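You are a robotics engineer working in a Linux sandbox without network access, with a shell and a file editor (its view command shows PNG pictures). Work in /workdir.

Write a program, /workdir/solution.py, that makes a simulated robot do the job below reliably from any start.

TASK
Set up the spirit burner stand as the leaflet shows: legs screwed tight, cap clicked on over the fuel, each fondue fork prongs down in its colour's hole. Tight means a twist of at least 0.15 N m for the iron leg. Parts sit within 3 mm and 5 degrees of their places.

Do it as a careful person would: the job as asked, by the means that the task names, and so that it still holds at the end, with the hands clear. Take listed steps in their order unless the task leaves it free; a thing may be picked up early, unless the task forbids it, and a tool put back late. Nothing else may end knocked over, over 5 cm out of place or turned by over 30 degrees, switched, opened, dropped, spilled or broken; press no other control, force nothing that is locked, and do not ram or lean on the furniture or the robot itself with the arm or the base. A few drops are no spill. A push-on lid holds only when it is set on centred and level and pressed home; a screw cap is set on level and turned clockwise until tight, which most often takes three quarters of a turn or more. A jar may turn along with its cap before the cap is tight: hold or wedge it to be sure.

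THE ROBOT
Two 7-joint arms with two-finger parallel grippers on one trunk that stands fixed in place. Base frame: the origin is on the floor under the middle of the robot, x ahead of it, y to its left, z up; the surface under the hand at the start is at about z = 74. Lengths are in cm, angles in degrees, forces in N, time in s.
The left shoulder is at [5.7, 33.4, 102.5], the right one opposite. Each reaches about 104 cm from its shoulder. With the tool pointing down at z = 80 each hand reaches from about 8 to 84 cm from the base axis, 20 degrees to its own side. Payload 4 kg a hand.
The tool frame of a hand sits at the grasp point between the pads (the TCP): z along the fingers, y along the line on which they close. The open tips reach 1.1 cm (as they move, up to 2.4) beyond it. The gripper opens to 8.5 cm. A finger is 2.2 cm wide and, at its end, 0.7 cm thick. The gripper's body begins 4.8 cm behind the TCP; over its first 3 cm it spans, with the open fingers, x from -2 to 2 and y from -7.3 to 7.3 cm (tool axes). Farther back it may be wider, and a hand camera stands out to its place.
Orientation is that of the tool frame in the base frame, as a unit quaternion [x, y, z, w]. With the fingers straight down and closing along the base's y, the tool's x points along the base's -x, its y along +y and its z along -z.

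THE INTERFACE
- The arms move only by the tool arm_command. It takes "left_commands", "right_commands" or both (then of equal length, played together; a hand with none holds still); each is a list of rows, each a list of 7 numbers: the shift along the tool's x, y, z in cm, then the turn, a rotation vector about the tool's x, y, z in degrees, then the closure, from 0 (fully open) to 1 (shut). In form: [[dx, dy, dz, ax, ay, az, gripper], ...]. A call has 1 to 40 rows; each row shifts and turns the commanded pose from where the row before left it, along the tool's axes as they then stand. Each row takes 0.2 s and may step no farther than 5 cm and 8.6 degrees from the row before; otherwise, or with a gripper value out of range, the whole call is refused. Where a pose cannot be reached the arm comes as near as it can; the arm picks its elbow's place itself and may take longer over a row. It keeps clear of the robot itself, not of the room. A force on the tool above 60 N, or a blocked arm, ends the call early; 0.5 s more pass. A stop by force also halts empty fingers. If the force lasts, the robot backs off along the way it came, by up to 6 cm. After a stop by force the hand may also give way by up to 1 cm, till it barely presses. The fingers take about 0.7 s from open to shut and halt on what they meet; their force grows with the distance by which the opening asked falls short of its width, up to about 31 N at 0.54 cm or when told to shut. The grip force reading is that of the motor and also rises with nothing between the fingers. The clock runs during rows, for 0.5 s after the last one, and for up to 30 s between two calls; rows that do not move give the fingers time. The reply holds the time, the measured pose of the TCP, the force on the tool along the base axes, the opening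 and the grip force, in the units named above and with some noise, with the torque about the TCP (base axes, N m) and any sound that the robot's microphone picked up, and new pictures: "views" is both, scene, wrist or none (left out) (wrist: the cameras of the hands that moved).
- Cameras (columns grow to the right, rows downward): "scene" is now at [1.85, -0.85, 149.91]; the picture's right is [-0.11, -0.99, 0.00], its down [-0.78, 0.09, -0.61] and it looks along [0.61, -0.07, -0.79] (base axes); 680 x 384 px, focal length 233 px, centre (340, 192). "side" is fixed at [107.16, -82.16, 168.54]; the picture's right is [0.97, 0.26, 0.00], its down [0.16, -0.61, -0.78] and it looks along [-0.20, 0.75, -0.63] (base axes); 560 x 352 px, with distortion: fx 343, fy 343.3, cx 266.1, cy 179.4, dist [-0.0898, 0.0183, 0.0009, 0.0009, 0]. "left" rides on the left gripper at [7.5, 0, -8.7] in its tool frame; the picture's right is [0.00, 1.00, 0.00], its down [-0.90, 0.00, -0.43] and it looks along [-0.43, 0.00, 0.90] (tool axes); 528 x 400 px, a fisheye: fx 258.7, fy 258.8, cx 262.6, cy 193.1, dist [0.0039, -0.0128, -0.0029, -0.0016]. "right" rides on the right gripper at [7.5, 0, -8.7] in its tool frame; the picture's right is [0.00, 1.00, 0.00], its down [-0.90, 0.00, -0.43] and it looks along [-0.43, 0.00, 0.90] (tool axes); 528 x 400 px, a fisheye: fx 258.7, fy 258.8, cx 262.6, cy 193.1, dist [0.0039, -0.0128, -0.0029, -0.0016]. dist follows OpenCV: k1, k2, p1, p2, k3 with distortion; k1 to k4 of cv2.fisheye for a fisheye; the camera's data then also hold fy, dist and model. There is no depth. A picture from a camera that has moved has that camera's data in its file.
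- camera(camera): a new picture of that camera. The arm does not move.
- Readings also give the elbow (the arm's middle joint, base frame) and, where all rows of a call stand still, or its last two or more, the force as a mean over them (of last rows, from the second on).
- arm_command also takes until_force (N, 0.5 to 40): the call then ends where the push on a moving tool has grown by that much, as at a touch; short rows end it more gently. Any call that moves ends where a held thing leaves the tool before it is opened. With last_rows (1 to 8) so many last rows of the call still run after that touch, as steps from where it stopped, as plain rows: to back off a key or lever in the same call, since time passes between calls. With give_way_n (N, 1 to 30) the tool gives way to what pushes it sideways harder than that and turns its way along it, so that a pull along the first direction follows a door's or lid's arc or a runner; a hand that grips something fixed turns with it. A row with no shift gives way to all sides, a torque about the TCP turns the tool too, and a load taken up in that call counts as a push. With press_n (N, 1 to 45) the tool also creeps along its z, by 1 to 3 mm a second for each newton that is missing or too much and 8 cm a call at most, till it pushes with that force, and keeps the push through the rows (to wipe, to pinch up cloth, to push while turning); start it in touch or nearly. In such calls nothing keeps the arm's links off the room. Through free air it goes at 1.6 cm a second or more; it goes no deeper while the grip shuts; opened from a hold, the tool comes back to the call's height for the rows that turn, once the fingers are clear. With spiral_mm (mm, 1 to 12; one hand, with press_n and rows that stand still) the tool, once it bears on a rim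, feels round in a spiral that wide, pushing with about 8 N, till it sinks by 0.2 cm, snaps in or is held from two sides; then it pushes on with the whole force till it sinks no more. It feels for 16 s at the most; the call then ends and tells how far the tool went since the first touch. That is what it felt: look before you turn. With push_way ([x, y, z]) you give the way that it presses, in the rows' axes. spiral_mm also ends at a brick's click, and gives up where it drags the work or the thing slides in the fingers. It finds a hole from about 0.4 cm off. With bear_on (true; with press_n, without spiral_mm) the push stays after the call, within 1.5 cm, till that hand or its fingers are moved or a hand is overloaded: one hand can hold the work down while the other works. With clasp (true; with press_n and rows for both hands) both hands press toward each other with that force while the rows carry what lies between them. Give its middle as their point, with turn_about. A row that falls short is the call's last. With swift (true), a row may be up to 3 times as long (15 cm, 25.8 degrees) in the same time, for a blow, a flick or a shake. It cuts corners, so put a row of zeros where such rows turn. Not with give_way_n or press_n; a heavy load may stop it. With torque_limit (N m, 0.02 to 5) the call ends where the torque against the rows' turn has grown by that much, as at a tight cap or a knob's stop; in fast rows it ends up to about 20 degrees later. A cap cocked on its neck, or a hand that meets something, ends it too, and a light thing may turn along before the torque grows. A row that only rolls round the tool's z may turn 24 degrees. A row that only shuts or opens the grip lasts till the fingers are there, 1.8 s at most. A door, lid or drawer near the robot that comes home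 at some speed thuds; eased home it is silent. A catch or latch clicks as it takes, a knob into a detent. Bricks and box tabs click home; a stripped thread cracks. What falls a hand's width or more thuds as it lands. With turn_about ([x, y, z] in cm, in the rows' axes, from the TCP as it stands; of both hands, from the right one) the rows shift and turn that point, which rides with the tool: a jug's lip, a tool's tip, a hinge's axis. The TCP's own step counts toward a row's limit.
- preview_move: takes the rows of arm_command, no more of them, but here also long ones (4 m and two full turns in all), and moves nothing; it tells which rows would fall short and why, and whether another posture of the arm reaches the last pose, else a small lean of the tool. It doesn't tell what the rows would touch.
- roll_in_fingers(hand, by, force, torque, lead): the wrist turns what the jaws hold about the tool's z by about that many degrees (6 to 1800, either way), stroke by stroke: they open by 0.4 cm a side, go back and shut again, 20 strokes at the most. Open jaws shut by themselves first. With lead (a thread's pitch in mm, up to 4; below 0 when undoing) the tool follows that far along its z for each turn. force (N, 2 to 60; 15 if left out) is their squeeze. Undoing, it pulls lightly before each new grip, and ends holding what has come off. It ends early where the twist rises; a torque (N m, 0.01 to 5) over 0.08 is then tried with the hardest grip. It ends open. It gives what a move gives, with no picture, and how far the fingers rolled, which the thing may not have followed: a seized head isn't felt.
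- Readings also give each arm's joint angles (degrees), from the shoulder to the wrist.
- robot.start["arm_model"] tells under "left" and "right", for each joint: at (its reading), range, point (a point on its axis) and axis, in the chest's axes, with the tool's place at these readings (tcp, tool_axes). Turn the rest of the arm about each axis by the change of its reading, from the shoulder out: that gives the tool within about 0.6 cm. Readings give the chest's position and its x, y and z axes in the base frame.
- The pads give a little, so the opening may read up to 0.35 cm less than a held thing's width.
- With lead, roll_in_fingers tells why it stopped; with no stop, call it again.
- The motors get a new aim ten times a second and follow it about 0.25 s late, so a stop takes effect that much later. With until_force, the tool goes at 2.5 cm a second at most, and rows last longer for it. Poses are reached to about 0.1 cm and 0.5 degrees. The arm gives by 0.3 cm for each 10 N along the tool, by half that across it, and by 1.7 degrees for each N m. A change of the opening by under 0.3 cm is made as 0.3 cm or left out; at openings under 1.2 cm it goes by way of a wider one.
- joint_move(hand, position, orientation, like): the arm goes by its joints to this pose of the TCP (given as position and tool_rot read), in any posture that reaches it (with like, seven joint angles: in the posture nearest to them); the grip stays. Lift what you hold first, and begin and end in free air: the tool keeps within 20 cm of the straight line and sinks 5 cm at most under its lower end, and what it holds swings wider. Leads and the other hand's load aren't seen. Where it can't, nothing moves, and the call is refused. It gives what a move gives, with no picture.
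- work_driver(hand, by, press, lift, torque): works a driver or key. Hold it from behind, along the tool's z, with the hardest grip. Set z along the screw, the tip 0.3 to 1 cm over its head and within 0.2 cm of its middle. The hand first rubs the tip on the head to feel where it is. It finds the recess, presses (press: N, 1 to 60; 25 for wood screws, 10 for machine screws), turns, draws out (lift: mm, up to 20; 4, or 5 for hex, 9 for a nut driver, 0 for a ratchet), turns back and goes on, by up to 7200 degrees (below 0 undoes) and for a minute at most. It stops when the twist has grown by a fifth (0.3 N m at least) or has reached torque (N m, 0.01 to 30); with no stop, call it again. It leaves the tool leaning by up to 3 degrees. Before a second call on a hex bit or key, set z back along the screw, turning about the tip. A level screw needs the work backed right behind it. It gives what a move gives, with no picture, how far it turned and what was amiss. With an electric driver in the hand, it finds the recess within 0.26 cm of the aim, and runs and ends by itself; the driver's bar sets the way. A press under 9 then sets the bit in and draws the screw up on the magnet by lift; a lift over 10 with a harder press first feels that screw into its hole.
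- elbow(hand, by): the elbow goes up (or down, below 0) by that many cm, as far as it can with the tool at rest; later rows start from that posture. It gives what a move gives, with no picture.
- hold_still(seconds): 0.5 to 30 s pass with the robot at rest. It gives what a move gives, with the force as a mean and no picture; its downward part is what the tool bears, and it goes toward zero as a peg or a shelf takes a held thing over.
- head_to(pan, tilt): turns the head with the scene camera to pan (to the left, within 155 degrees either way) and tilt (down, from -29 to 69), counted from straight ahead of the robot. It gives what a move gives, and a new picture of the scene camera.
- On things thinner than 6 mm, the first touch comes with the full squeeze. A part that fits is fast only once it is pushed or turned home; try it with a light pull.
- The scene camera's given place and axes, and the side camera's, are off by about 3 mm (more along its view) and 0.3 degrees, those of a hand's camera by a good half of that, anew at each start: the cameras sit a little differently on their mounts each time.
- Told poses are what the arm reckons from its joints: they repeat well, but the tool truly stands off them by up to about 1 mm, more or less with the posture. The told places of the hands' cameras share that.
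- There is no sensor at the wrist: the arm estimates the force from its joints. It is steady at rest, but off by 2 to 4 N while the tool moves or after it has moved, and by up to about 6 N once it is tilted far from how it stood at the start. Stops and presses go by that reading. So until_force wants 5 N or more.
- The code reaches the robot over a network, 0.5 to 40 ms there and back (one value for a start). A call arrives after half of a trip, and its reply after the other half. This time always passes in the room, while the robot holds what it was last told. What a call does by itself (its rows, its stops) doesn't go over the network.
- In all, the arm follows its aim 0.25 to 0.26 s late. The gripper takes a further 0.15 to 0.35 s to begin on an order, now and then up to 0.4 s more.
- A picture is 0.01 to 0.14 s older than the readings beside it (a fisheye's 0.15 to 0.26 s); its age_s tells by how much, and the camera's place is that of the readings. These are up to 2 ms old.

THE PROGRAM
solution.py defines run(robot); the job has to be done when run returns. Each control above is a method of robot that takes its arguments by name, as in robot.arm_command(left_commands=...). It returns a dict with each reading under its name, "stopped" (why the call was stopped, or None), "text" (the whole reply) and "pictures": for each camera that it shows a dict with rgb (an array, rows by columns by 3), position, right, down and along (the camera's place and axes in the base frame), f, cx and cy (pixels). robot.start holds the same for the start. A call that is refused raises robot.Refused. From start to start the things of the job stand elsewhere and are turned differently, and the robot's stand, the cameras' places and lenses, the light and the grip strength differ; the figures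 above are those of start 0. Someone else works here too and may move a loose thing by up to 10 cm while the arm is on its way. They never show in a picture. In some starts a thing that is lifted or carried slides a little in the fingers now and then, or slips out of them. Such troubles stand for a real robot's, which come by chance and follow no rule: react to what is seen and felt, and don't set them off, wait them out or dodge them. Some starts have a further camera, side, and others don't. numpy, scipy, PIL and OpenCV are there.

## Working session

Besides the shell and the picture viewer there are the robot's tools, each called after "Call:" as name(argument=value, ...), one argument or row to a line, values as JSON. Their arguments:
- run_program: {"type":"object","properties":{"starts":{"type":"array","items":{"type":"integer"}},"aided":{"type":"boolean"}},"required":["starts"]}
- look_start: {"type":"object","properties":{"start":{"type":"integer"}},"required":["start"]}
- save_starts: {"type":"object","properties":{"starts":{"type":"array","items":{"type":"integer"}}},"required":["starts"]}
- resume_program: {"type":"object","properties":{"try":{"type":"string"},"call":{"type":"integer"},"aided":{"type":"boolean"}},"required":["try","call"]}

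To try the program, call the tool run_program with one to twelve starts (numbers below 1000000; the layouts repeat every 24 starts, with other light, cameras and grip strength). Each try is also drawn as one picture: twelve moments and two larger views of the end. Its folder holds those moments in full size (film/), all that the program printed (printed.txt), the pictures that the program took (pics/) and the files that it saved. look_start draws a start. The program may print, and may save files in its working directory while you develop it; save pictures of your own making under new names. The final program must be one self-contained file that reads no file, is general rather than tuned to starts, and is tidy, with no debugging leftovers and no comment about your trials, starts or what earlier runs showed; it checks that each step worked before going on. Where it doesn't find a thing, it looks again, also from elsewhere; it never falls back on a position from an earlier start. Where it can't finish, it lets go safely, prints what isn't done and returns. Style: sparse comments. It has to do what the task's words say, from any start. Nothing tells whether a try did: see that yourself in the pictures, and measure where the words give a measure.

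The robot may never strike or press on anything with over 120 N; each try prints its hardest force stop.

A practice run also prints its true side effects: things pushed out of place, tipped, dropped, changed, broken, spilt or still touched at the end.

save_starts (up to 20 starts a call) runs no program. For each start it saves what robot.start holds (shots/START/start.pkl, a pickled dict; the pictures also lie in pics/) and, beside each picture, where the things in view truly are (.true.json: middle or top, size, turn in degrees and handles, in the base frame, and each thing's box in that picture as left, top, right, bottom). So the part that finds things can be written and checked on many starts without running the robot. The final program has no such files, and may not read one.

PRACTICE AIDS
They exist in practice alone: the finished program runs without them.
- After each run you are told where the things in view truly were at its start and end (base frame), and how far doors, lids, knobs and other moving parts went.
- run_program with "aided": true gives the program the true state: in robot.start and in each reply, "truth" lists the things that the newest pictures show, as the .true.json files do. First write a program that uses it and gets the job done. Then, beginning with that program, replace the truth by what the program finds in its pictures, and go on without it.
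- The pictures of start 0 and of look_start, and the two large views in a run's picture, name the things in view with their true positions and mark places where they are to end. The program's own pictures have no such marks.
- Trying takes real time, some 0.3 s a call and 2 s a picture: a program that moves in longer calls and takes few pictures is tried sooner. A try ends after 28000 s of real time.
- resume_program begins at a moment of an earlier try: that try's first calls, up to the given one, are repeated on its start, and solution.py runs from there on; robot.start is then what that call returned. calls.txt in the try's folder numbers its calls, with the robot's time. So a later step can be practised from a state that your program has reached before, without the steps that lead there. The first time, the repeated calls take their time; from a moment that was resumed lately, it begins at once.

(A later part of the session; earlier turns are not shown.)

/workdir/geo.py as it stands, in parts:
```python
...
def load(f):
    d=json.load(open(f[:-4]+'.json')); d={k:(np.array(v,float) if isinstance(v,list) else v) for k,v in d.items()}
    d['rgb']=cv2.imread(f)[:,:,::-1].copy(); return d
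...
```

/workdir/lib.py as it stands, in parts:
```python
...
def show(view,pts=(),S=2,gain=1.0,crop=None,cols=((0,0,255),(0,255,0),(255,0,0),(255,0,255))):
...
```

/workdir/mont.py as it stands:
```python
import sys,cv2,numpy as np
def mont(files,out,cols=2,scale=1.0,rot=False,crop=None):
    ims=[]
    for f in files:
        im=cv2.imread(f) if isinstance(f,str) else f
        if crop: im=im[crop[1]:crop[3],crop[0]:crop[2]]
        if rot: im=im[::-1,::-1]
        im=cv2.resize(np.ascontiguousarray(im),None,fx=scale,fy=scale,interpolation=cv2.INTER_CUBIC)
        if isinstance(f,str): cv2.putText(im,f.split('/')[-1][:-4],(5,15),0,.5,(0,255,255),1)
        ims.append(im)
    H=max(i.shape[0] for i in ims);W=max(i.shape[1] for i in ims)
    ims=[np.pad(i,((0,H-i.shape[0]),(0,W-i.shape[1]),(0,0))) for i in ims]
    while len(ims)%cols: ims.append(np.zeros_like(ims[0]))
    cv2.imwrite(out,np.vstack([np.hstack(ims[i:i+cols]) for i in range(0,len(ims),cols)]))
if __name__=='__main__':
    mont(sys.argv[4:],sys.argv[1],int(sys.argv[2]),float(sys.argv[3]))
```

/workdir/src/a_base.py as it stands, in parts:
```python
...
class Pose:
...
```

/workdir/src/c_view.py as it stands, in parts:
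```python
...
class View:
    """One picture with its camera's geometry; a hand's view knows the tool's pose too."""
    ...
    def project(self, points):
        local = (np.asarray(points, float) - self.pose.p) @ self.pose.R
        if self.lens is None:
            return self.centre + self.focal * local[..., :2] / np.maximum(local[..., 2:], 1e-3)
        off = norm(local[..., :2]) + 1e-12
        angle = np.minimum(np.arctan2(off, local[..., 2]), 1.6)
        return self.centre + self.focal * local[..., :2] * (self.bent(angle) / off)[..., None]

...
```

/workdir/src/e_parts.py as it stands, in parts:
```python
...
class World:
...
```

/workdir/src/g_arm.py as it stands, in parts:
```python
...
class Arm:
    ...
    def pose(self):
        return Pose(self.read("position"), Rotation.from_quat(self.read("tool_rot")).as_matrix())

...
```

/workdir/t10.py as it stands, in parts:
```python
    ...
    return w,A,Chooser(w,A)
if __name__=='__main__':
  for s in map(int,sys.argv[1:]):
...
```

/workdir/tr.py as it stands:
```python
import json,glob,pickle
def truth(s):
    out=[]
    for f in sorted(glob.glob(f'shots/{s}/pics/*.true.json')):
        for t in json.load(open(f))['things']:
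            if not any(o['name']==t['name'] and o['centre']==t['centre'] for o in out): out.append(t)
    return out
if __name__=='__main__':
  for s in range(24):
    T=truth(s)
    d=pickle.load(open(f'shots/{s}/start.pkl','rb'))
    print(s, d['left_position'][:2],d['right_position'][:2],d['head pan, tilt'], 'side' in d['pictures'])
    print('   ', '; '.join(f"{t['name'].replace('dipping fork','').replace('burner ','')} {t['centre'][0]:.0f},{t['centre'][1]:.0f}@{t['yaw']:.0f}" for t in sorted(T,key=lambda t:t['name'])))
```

```bash
cd /workdir; cat > vw.py <<'E'
from lib import *
def records(run):
    f=open(glob.glob(f'/workdir/runs/{run}*')[0]+'/views.pkl','rb');img=None;out=[]
    while True:
        try: r=pickle.load(f)
        except EOFError: return out
        if r['png'] is not None: img=r['png']
        r['png']=img;out.append(r)
def view_of(r,mask=True):
    v=View.__new__(View);v.rgb=cv2.imdecode(r['png'],1).astype(np.float32);v.pose=Pose(*r['cam']);v.tool=Pose(*r['tool']);v.focal,v.centre,v.lens=r['lens'];v.free=cv2.imdecode(r['free'],0);return v
def world_of(r):
    w=World()
    for t in w.things:
        if t.name in r['world']: t.pose=Pose(*r['world'][t.name]);t.sure=True
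    return w,[t for t in w.things if t.name==r['name']][0]
def draw(v,pose,edges,found,label,px=480,full=False,gain=1.3):
    E=pose@edges[:,:3];found=np.zeros(len(E),bool) if found is None or len(found)!=len(E) else found
    P=v.project(E) if len(E) else np.array([[264,200.]]);c=(P.min(0)+P.max(0))/2;r=int(np.ptp(P,axis=0).max()/2*1.15+14)
    if full or r>170: c,r=(264,264),264
    S=max(1,round(px/2/r));im=show(v,[],S,gain)
    cs,_=cv2.findContours(cv2.resize(v.free,None,fx=S,fy=S,interpolation=cv2.INTER_NEAREST),cv2.RETR_LIST,cv2.CHAIN_APPROX_NONE);cv2.drawContours(im,cs,-1,(255,120,0),1)
    for u,k in zip(P,found): x,y=np.round((u+.5)*S-1).astype(int);cv2.rectangle(im,(x,y),(x+1,y+1),(0,255,0) if k else (0,0,255),-1)
    im=np.pad(im,((300*S,)*2,(300*S,)*2,(0,0)));x,y=((np.array(c)-r+300)*S).astype(int);im=cv2.resize(im[y:y+2*r*S,x:x+2*r*S],(px,px),interpolation=cv2.INTER_AREA)
    cv2.putText(im,label,(4,16),0,.5,(0,255,255),1);return im
if __name__=='__main__':
    R=records(sys.argv[1]);ims=[]
    for a in sys.argv[2:]:
        full=a.endswith('f');n,_,name=a.rstrip('f').partition(':')
        rs=[r for r in R if r['n']==int(n) and name in r['name']]
        r=rs[-1] if name else rs[0]
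        ims.append(draw(view_of(r),Pose(*r['pose']),r['edges'],r['found'],f"{r['n']} {r['name']} {r['score']:.2f}",480 if len(sys.argv)>5 else 640,full))
    mont(ims,'v/a.png',min(4,len(ims)))
E
cut -c1-170 runs/017_start15/log.txt | tail -n +76 | grep -v "fit board aim\|locate .* True .* by \[ *-\?0.0" | cut -c1-150 | sed 's/ sd .*//' | head -120; python vw.py 017 80 87 159 187 198 72 :  2>/dev/null || python vw.py 017 80 87 159 187 198 72
```

```text
[248s c201]     fit burner cup aim 0.56/64 [-0.05  0.01  0.   -0.    0.   -0.  ]
[252s c204]     fit fuel tin hand 0.87/62 [-0.03  0.    0.02 -0.02 -1.11 -0.  ]
[252s c204]     fit fuel tin hand 0.87/61 [-0.    0.   -0.01 -0.   -0.08 -0.  ]
[252s c204]     fit burner cup aim 0.57/102 [ 0.01 -0.01  0.    0.    0.   -0.  ]
[259s c210]   LOWERED fuel tin 0.61 off [0.06 0.04] F [0.2 0.3 1.4]
[263s c214] DONE fuel tin [-0.04  0.16  2.4 ] 120.0 lean 0.0
[272s c218] survey unsure: [] missing: []
[272s c218] grasp burner cap right cost 3.1 tilt 0 to [44.15  5.94 77.4 ]
[288s c233]   grasped 5.68
[290s c236]     fit burner cap hand 0.66/62 [ 0.04 -0.01  0.03 -0.09 -0.74 -0.  ]
[290s c236]     fit burner cap hand 0.66/62 [ 0.07 -0.01 -0.   -0.01 -0.08 -0.  ]
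[295s c240]     fit burner cap hand 0.76/62 [ 0.11  0.03 -0.12  0.05  0.14  0.  ]
[295s c240]     fit burner cap hand 0.79/62 [ 0.02  0.02 -0.01 -0.   -0.12  0.  ]
[295s c240]     fit burner cup aim 0.42/48 [-0.08  0.1   0.    0.   -0.   -0.  ]
[299s c243]     fit burner cap hand 0.74/62 [ 0.12  0.01 -0.15 -0.03  0.36  0.  ]
[299s c243]     fit burner cap hand 0.71/62 [-0.01  0.01 -0.01 -0.   -0.1   0.  ]
[299s c243]     fit burner cup aim 0.41/54 [-0.08  0.11  0.    0.    0.   -0.  ]
[306s c249]   LOWERED burner cap 1.08 off [0.03 0.1 ] F [-0.9 -0.7  1.9]
[308s c252]     fit burner cap hand 0.74/62 [ 0.1  -0.   -0.1   0.03  0.35 -0.  ]
[308s c252]     fit burner cap hand 0.77/62 [ 0.02 -0.   -0.01 -0.01 -0.08 -0.  ]
[308s c252]     fit burner cup aim 0.39/49 [-0.26  0.16  0.   -0.   -0.   -0.  ]
[312s c255]     fit burner cap hand 0.74/62 [ 0.1  -0.   -0.12 -0.    0.37 -0.  ]
[312s c255]     fit burner cap hand 0.76/62 [-0.    0.   -0.01 -0.   -0.07 -0.  ]
[312s c255]     fit burner cup aim 0.37/67 [-0.24  0.15  0.   -0.    0.   -0.  ]
[320s c261]   LOWERED burner cap 0.18 off [0.09 0.01] F [-0.6 -0.7  0. ]
[322s c262]   heard snap arm_command
[328s c267] DONE burner cap [0.09 0.06 3.4 ] 105.0 lean 0.0
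[334s c271] survey unsure: [] missing: []
[334s c271] grasp leg 1 left cost 6.4 tilt 35 to [61. 15. 74.]
[356s c287]   grasped 2.6
[358s c290]     fit leg 1 hand 0.74/77 [ 0.61  0.   -0.83 -0.02  3.12 -0.03]
[369s c294]     fit leg 1 hand 0.70/76 [ 0.04  0.   -0.08 -0.03 -0.28 -0.04]
[369s c294]     fit leg 1 hand 0.71/76 [ 0.    0.   -0.01 -0.01 -0.15 -0.02]
[377s c300]   LOWERED leg 1 -0.27 off [0.08 0.  ] F [-2.1  0.8 29.4]
[381s c304]   locate leg 1 True 0.82/122 at [61.12 15.   78.7 ] by [0.12 0.   0.  ] 0.0deg
[381s c304] grasp leg 1 left cost 2.4 tilt 0 to [49.62  9.08 76.4 ]
[388s c309] !! 388 s: the leg 1 has moved
[406s c315] survey unsure: [] missing: []
[406s c315] grasp leg 1 left cost 2.5 tilt 0 to [49.62  9.08 76.4 ]
[420s c326]   locate leg 1 True 0.77/129 at [61.05 14.96 78.7 ] by [ 0.   -0.01  0.  ] 0.0deg
[424s c331]   grasped 2.6
[427s c334]     fit leg 1 hand 0.77/102 [ 0.11  0.01 -0.14 -0.44 -0.5  -0.  ]
[427s c334]     fit leg 1 hand 0.75/102 [ 0.01  0.02 -0.   -0.13  0.06  0.  ]
[429s c337]     fit leg 1 hand 0.74/102 [ 0.08 -0.01 -0.18 -0.27 -0.18 -0.  ]
[429s c337]     fit leg 1 hand 0.71/105 [-0.02  0.02 -0.01  0.01  0.11 -0.  ]
[432s c340]     fit leg 1 hand 0.75/102 [ 0.15 -0.03 -0.23 -0.33 -0.42 -0.  ]
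[438s c346]   LOWERED leg 1 0.63 off [0.14 0.  ] F [-0.7  0.7  1.4]
[440s c349]     fit leg 1 hand 0.73/102 [-0.01 -0.    0.01 -0.09  0.   -0.  ]
[440s c349]     fit leg 1 hand 0.75/102 [-0.    0.    0.   -0.03 -0.02 -0.  ]
[443s c352]     fit leg 1 hand 0.72/102 [ 0.02 -0.   -0.02 -0.03 -0.   -0.  ]
[443s c352]     fit leg 1 hand 0.72/102 [ 0.01 -0.   -0.   -0.01  0.03 -0.  ]
[449s c358]   LOWERED leg 1 0.24 off [ 0.01 -0.05] F [ 0.4 -1.1  1.4]
[451s c361]     fit leg 1 hand 0.73/94 [-0.    0.02  0.03 -0.4  -4.55 -0.02]
[454s c364]     fit leg 1 hand 0.68/94 [ 0.06 -0.01 -0.08 -0.16 -0.02 -0.01]
[454s c364]     fit leg 1 hand 0.68/94 [ 0.02  0.   -0.    0.02  0.    0.  ]
[460s c370]   LOWERED leg 1 0.23 off [-0.03 -0.04] F [ 0.1 -1.9  1.6]
[462s c373]     fit leg 1 hand 0.74/84 [ 0.06 -0.   -0.04 -0.44 -5.61 -0.06]
[465s c376]     fit leg 1 hand 0.72/85 [ 0.04 -0.   -0.09 -0.03  0.21 -0.01]
[465s c376]     fit leg 1 hand 0.71/84 [ 0.01 -0.   -0.   -0.02  0.05 -0.01]
[471s c382]   LOWERED leg 1 0.31 off [-0.12 -0.01] F [-0.2  0.7  1.8]
[472s c383] !! 472 s: the leg 1 does not go into its place
[482s c390] survey unsure: [('leg 1', [53.0, 3.0])] missing: []
[491s c395]   locate leg 1 True 0.81/155 at [52.68  2.84 77.25] by [-0.11 -0.2  -0.  ] 9.1deg
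[491s c395] grasp leg 1 left cost 5.3 tilt 15 to [64.   17.   75.25]
[507s c410]   grasped 2.53
[510s c413]     fit leg 1 hand 0.83/100 [ 0.06 -0.01 -0.19 -0.02  1.11  0.09]
[510s c413]     fit leg 1 hand 0.79/101 [-0.04 -0.01 -0.01 -0.01 -0.03  0.02]
[513s c417]     fit leg 1 hand 0.80/101 [-0.01 -0.    0.01 -0.01 -0.2   0.03]
[513s c417]     fit leg 1 hand 0.79/101 [-0.   -0.    0.   -0.   -0.03  0.02]
[520s c423]   LOWERED leg 1 -0.00 off [-0.02  0.01] F [ 0.2 -0.3  1.1]
[524s c427] grasp leg 1 left cost 6.3 tilt 25 to [64. 12. 74.]
[537s c438]   locate leg 1 True 0.66/120 at [63.97 12.31 75.25] by [-0.  0.  0.] 0.0deg
[542s c443]   grasped 2.55
[544s c446]     fit leg 1 hand 0.68/91 [ 0.02 -0.02 -0.07 -0.08  0.33 -0.17]
[544s c446]     fit leg 1 hand 0.63/90 [-0.02 -0.02 -0.   -0.03  0.   -0.06]
[552s c450]     fit leg 1 hand 0.68/90 [ 0.09  0.01 -0.14 -0.03  0.49 -0.07]
[552s c450]     fit leg 1 hand 0.68/91 [ 0.01  0.01 -0.   -0.01  0.01 -0.01]
[560s c456]   LOWERED leg 1 0.02 off [0.07 0.05] F [-2.4 -1.9  2.7]
[563s c460] grasp leg 1 left cost 2.5 tilt 0 to [50.69 10.13 76.4 ]
[574s c468] !! 574 s: the leg 1 has moved
[584s c474] survey unsure: [] missing: []
[584s c474] grasp leg 1 left cost 2.6 tilt 0 to [50.69 10.13 76.4 ]
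[602s c490]   grasped 2.55
[605s c493]     fit leg 1 hand 0.74/103 [ 0.04 -0.01 -0.   -0.11 -0.4  -0.  ]
[605s c493]     fit leg 1 hand 0.78/103 [ 0.02 -0.    0.   -0.02 -0.05 -0.  ]
[608s c496]     fit leg 1 hand 0.77/102 [ 0.09 -0.   -0.14 -0.17 -0.27 -0.  ]
[608s c496]     fit leg 1 hand 0.80/103 [-0.    0.   -0.   -0.05  0.03 -0.  ]
[611s c499]     fit leg 1 hand 0.76/102 [ 0.08 -0.   -0.12 -0.04 -0.23 -0.  ]
[611s c499]     fit leg 1 hand 0.77/103 [-0.   -0.01 -0.   -0.03  0.07 -0.  ]
[617s c505]   LOWERED leg 1 0.06 off [-0.01 -0.08] F [ 0.2 -0.3  1.9]
[679s c506]   roll [51.18, 10.44, 83.51] ['fingers rolled: 800.0', 'strokes: 5']
[745s c507]   stopped roll_in_fingers the twist at the wrist rose to the torque asked for
[745s c507]   roll [51.17, 10.44, 83.29] ['fingers rolled: 630.0', 'strokes: 6', 'stopped: the twist at the wrist rose to the torque asked for']
[749s c511]   locate leg 1 True 0.65/111 at [51.15 10.26 81.1 ] by [-0.11 -0.15  0.  ] 0.0deg
[749s c511] DONE leg 1 [0.25 6.34 2.4 ] 45.0 lean 0.0
```

View /workdir/v/a.png

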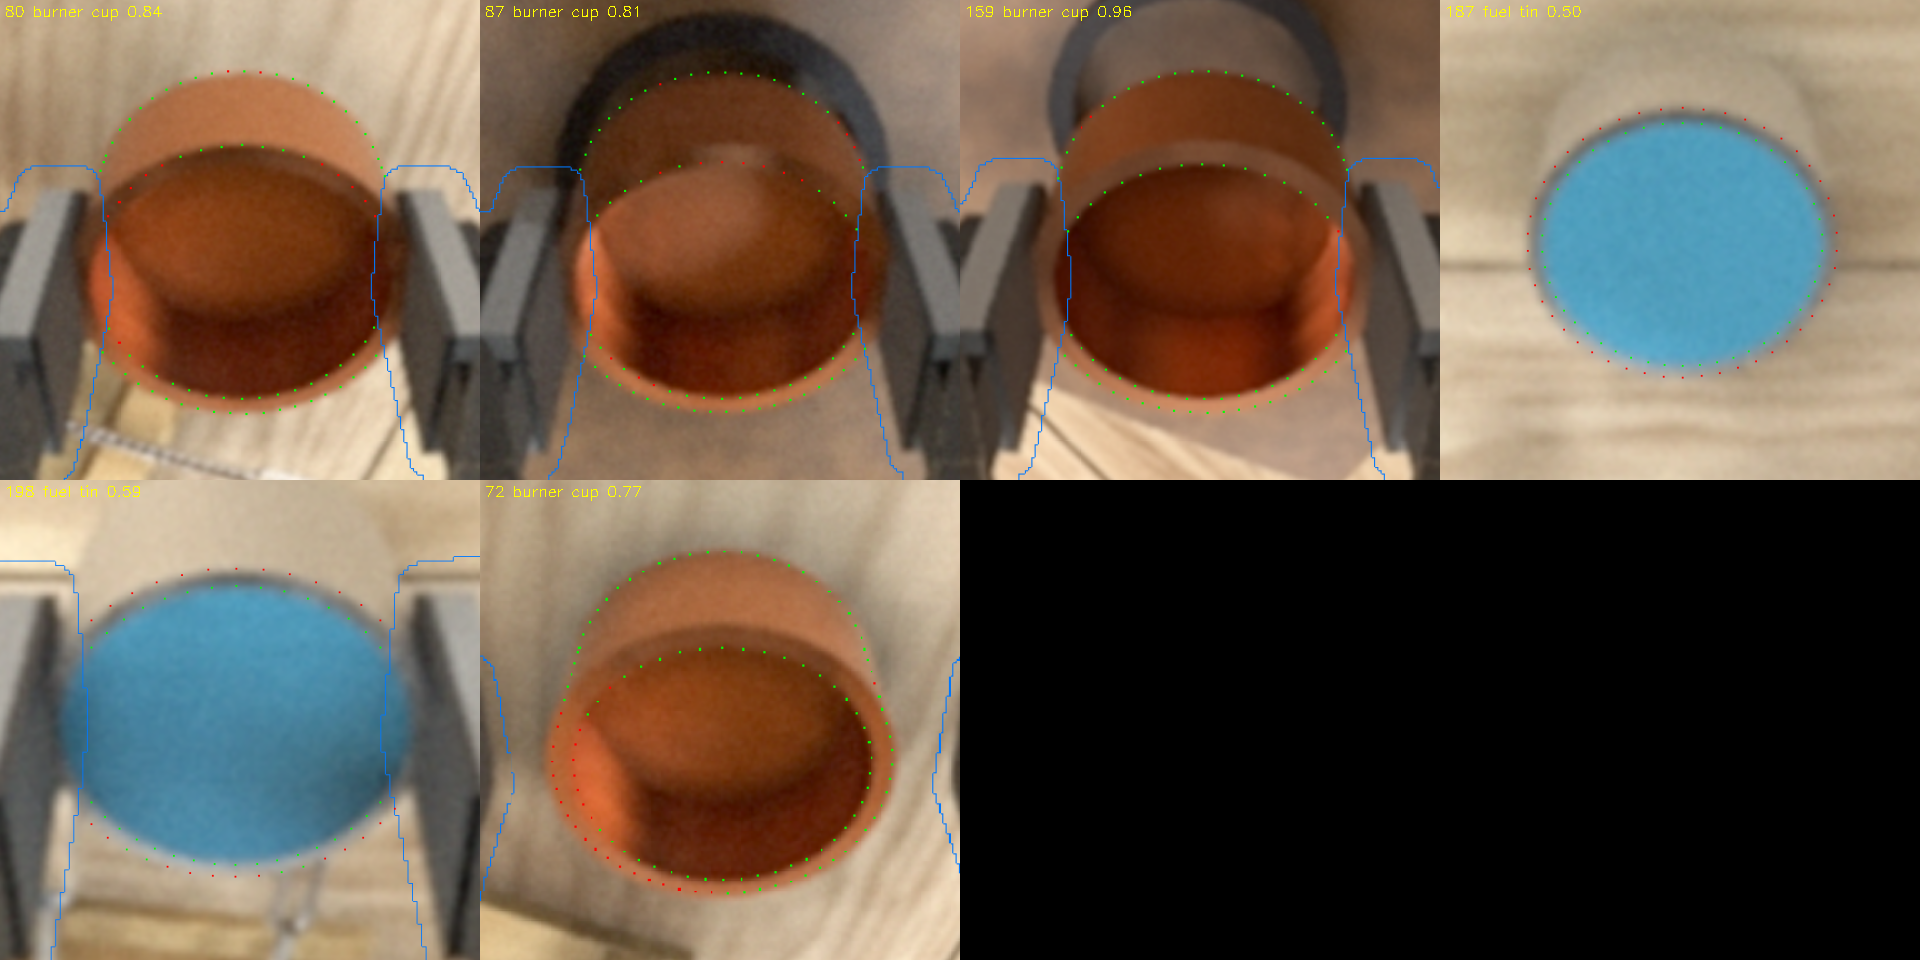

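```bash
cd /workdir && ls && wc -l src/*.py && cat mk.sh dev_log.py && cat src/a_base.py src/b_arm.py
```

```text
base.py
cal0.py
dev_data.py
dev_log.py
exp1.py
exp_common.py
geo.py
gripS.pkl
lib.py
looks.pkl
lp.py
mk.sh
mont.py
pics
runs
shots
solution.py
src
start0
t1.py
t10.py
t11.py
t12.py
t2.py
t3.py
t4.py
t5.py
t6.py
t7.py
t8.py
t9.py
tr.py
tune.py
v
vw.py
  111 src/a_base.py
   65 src/b_arm.py
  204 src/c_view.py
   99 src/c_wpaint.py
   76 src/d_solid.py
  361 src/e_parts.py
  160 src/f_plan.py
  155 src/g_arm.py
  121 src/h_sight.py
  143 src/i_choice.py
   73 src/j_finder.py
   86 src/k_handler.py
  172 src/l_job.py
    4 src/z_run.py
 1830 total
#!/bin/bash
cd /workdir; cat src/[a-y]_*.py > solution.py; echo -e "\n\nSTEPS = ${1:-12}" >> solution.py; cat dev_log.py >> solution.py; python -c "import ast;ast.parse(open('solution.py').read())"


import pickle, time, traceback
np.set_printoptions(precision=2, suppress=True, linewidth=200)
LOG = open("log.txt", "w", buffering=1)
STATE = {}
def log(*a):
    print(f"[{STATE['link'].readings['clock']:.0f}s c{STATE.get('n', 0)}]", *a, file=LOG)
def wrap_method(cls, name, after=None, before=None):
    old = getattr(cls, name)
    def new(self, *a, **k):
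        if before: before(self, *a, **k)
        r = old(self, *a, **k)
        if after: after(self, r, *a, **k)
        return r
    setattr(cls, name, new)
def _call(self, r, control, **k):
    STATE["n"] = STATE.get("n", 0) + 1
    if control == "camera": STATE["pic"] = STATE["n"]
    if r.get("heard"): log("  heard", r["heard"], control)
    if r["stopped"] and "until_force" not in k: log("  stopped", control, r["stopped"])
    if control == "roll_in_fingers":
        log("  roll", r[k["hand"] + "_position"], [l for l in r["text"].split("\n") if not l.startswith(("left", "right", "chest", "head p", "clock", "truth"))][:6])
wrap_method(Link, "call", _call)
def _fit(self, f, thing, views, pose, slack, reaches, frame=None, skip=()):
    if frame is not None or skip:
        log("    fit", thing.name, "hand" if frame is not None else "aim", f"{f.score:.2f}/{f.count}", f.shift, "sd", f.spread)
        keep(thing, views[-1], f, "fit")
wrap_method(Sight, "fit", _fit)
KEEP = open("views.pkl", "wb")
def keep(thing, v, f, kind):
    pickle.dump(dict(n=STATE["pic"], name=thing.name, kind=kind, cam=(v.pose.p, v.pose.R), tool=(v.tool.p, v.tool.R), pose=(f.pose.p, f.pose.R),
                     edges=f.edges[:, :3].astype(np.float32), found=getattr(f, "found", None), score=f.score, free=cv2.imencode(".png", v.free)[1],
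                     png=cv2.imencode(".png", v.rgb.astype(np.uint8))[1] if STATE.get("kept") != STATE["pic"] else None,
                     lens=(v.focal, v.centre, v.lens), world={t.name: (t.pose.p, t.pose.R) for t in STATE["job"].world.known()}), KEEP)
    STATE["kept"] = STATE["pic"]; KEEP.flush()
def _loc0(self, thing, view, reach=13): STATE["was"] = thing.pose
def _loc(self, ok, thing, view, reach=13):
    f = self.last
    log("  locate", thing.name, ok, f"{f.score:.2f}/{f.count}", "at", f.pose @ thing.pivot, "by", f.pose @ thing.pivot - STATE["was"] @ thing.pivot, f"{norm(STATE['was'].twist_to(f.pose)):.1f}deg")
    keep(thing, view, f, "locate")
wrap_method(Sight, "locate", _loc, _loc0)
wrap_method(Sight, "survey", lambda s, r, v, *a, **k: log("survey unsure:", [(t.name, (t.pose @ t.pivot)[:2].round().tolist()) for t in s.world.things if not t.sure and t.pose is not None and t.outline], "missing:", [t.name for t in s.world.things if t.pose is None]))
wrap_method(Handler, "grasp", lambda s, r, part, plan: log("  grasped", plan.arm.opening), lambda s, part, plan: log("grasp", part.name, plan.arm.hand, f"cost {plan.cost:.1f} tilt {between((part.pose @ plan.grip).z, -UP):.0f}", "to", plan.goal.p))
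wrap_method(Handler, "lower", lambda s, r, arm, pose, entry: log(f"  LOWERED {arm.load.part.name} {r:.2f}", "off", (arm.load.part.pose.p - pose.p)[:2], "F", arm.read("force")))
wrap_method(Job, "fit", lambda s, r, step: log("DONE", step.part.name, step.part.home.p, f"{step.part.home.yaw:.1f} lean {between(step.part.home.z, UP):.1f}"))
def _print(*a):
    log("!!", *a); _p(*a)
_p, print_ = print, _print
def run(robot):
    job = STATE["job"] = Job(robot); STATE["link"] = job.link
    job.steps = job.steps[:STEPS]
    globals()["print"] = lambda *a, **k: _p(*a, **k) if k else _print(*a)
    t = time.process_time()
    try: job.run()
    except Exception: print(traceback.format_exc()[-1200:])
    _p(f"end {job.link.readings['clock']:.0f} s, cpu {time.process_time() - t:.0f} s, calls {STATE['n']}")
"""Sets up the spirit burner stand: cup, fuel, cap, legs, pot ring, caquelon, forks."""
import copy
import itertools

import cv2
import numpy as np
from scipy import ndimage
from scipy.optimize import least_squares
from scipy.sparse.csgraph import dijkstra
from scipy.spatial.transform import Rotation

X, Y, UP = np.eye(3)
DOWN = np.diag([-1.0, 1.0, -1.0])
HANDS = ("left", "right")
TABLE = 74.0


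def vec(*values):
    return np.array(values, float)


def norm(v):
    return np.linalg.norm(v, axis=-1)


def unit(v):
    v = np.asarray(v, float)
    return v / np.maximum(norm(v), 1e-9)[..., None]


def turn(axis, degrees):
    return Rotation.from_rotvec(unit(axis) * np.radians(degrees)).as_matrix()


def heading(degrees):
    a = np.radians(degrees)
    return np.stack([np.cos(a), np.sin(a), 0 * a], -1)


def bearing(v):
    return np.degrees(np.arctan2(v[1], v[0]))


def wrap(degrees, period=360.0):
    return (degrees + period / 2) % period - period / 2


def between(a, b):
    return np.degrees(np.arccos(np.clip(unit(a) @ unit(b), -1, 1)))


def at_height(p, z):
    return vec(p[0], p[1], z)


def align(a, b):
    """The shortest turn that takes direction a to direction b."""
    axis = np.cross(a, b)
    return turn(axis if norm(axis) > 1e-9 else np.cross(a, [0.6, 0.8, 0.01]), between(a, b))


class Pose:
    def __init__(self, p, R=np.eye(3)):
        self.p, self.R = np.array(p, float), np.array(R, float)

    def __matmul__(self, other):
        if isinstance(other, Pose):
            return Pose(self.p + self.R @ other.p, self.R @ other.R)
        return self.p + np.asarray(other, float) @ self.R.T

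    def __add__(self, shift):
        return Pose(self.p + shift, self.R)

    def inverse(self):
        return Pose(-self.R.T @ self.p, self.R.T)

    def back(self, distance):
        return self + -distance * self.z

    def about(self, point, R):
        return Pose(point + R @ (self.p - point), R @ self.R)

    def twist_to(self, other):
        return Rotation.from_matrix(self.R.T @ other.R).as_rotvec(degrees=True)

    def toward(self, other, part):
        R = Rotation.from_rotvec(self.twist_to(other) * part, degrees=True).as_matrix()
        return Pose(self.p + (other.p - self.p) * part, self.R @ R)

    @property
    def z(self):
        return self.R[:, 2]

    @property
    def yaw(self):
        return bearing(self.R[:, 0])


def flat(p, yaw=0.0):
    return Pose(p, turn(UP, yaw))


def tool_axes(yaw, tilt=0.0):
    """Fingers down, the camera looking toward yaw; tilt swings the fingers that way too."""
    return turn(UP, yaw) @ turn(Y, -tilt) @ DOWN


class Failed(Exception):
    pass


class Kinematics:
    """The arm's chain, reckoned from its straight posture."""

    def __init__(self, model, chest):
        self.low, self.high = np.array(model["range"], float).T
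        self.axes = unit(model["axis"]) @ chest.R.T
        self.points = chest @ model["point"]
        self.tcp = chest @ model["tcp"]
        self.tool = Rotation.from_matrix(chest.R @ np.array(model["tool_axes"]).T).as_matrix()
        points, axes, tcp, tool = self.forward(-np.array([model["at"]], float))
        self.points, self.axes, self.tcp, self.tool = points[0], axes[0], tcp[0], tool[0]
        self.wrist_in_tool = self.tool.T @ (self.points[5] - self.tcp)
        a, b = self.axes[4], self.axes[5]
        self.wrist_frame = np.array([unit(np.cross(b, a)), unit(np.cross(a, np.cross(b, a))), a]).T

    def chain(self, q):
        R = np.broadcast_to(np.eye(3), (len(q), 3, 3))
        t = np.zeros((len(q), 3))
        points, axes = [], []
        for j in range(q.shape[1]):
            points.append(t + R @ self.points[j])
            axes.append(R @ self.axes[j])
            R = R @ Rotation.from_rotvec(np.radians(q[:, j, None]) * self.axes[j]).as_matrix()
            t = points[-1] - R @ self.points[j]
        return np.stack(points, 1), np.stack(axes, 1), t, R

    def forward(self, q):
        points, axes, t, R = self.chain(q)
        return points, axes, t + R @ self.tcp, R @ self.tool

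    def inverse(self, p, R, swivel, flip):
        """Joint angles for many poses at a given third joint and wrist side, and which exist."""
        wrist = p + R @ self.wrist_in_tool
        d = wrist - self.points[1]
        upper, fore = norm(self.points[3] - self.points[1]), norm(self.points[5] - self.points[3])
        span = np.clip(norm(d), 20, upper + fore - 0.2)
        bend = np.arccos((span ** 2 - upper ** 2 - fore ** 2) / (2 * upper * fore))
        q = np.zeros((len(p), 4))
        q[:, 2], q[:, 3] = swivel, np.degrees(bend)
        _, _, t, F = self.chain(q)
        w = t + F @ self.points[5] - self.points[1]
        lean = np.arccos(np.clip(d[:, 2] / np.hypot(w[:, 0], w[:, 2]), -1, 1))
        q[:, 1] = np.degrees(lean - np.arctan2(w[:, 0], w[:, 2]))
        out = np.arctan2(w[:, 1], np.hypot(w[:, 0], w[:, 2]) * np.sin(lean))
        q[:, 0] = np.degrees(np.arctan2(d[:, 1], d[:, 0]) - out) * np.sign(self.axes[0, 2])
        free = [0, 1, 3]
        for _ in range(5):
            points, axes, t, F = self.chain(q)
            w = t + F @ self.points[5]
            miss = wrist - w
            J = np.cross(axes[:, free], w[:, None] - points[:, free])
            step = np.linalg.solve(J @ J.transpose(0, 2, 1) + 0.5 * np.eye(3), J @ miss[..., None])
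            q[:, free] += np.clip(np.degrees(step[..., 0]), -10, 10)
        M = self.wrist_frame.T @ F.transpose(0, 2, 1) @ R @ self.tool.T @ self.wrist_frame
        side = np.where(flip, -1.0, 1.0)
        rest = np.degrees([np.arctan2(side * M[:, 1, 2], side * M[:, 0, 2]),
                           side * np.arccos(np.clip(M[:, 2, 2], -1, 1)),
                           np.arctan2(side * M[:, 2, 1], -side * M[:, 2, 0])]).T
        q = wrap(np.c_[q, rest])
        return q, norm(miss) < 0.3

    def margin(self, q):
        return np.minimum(q - self.low, self.high - q)
```

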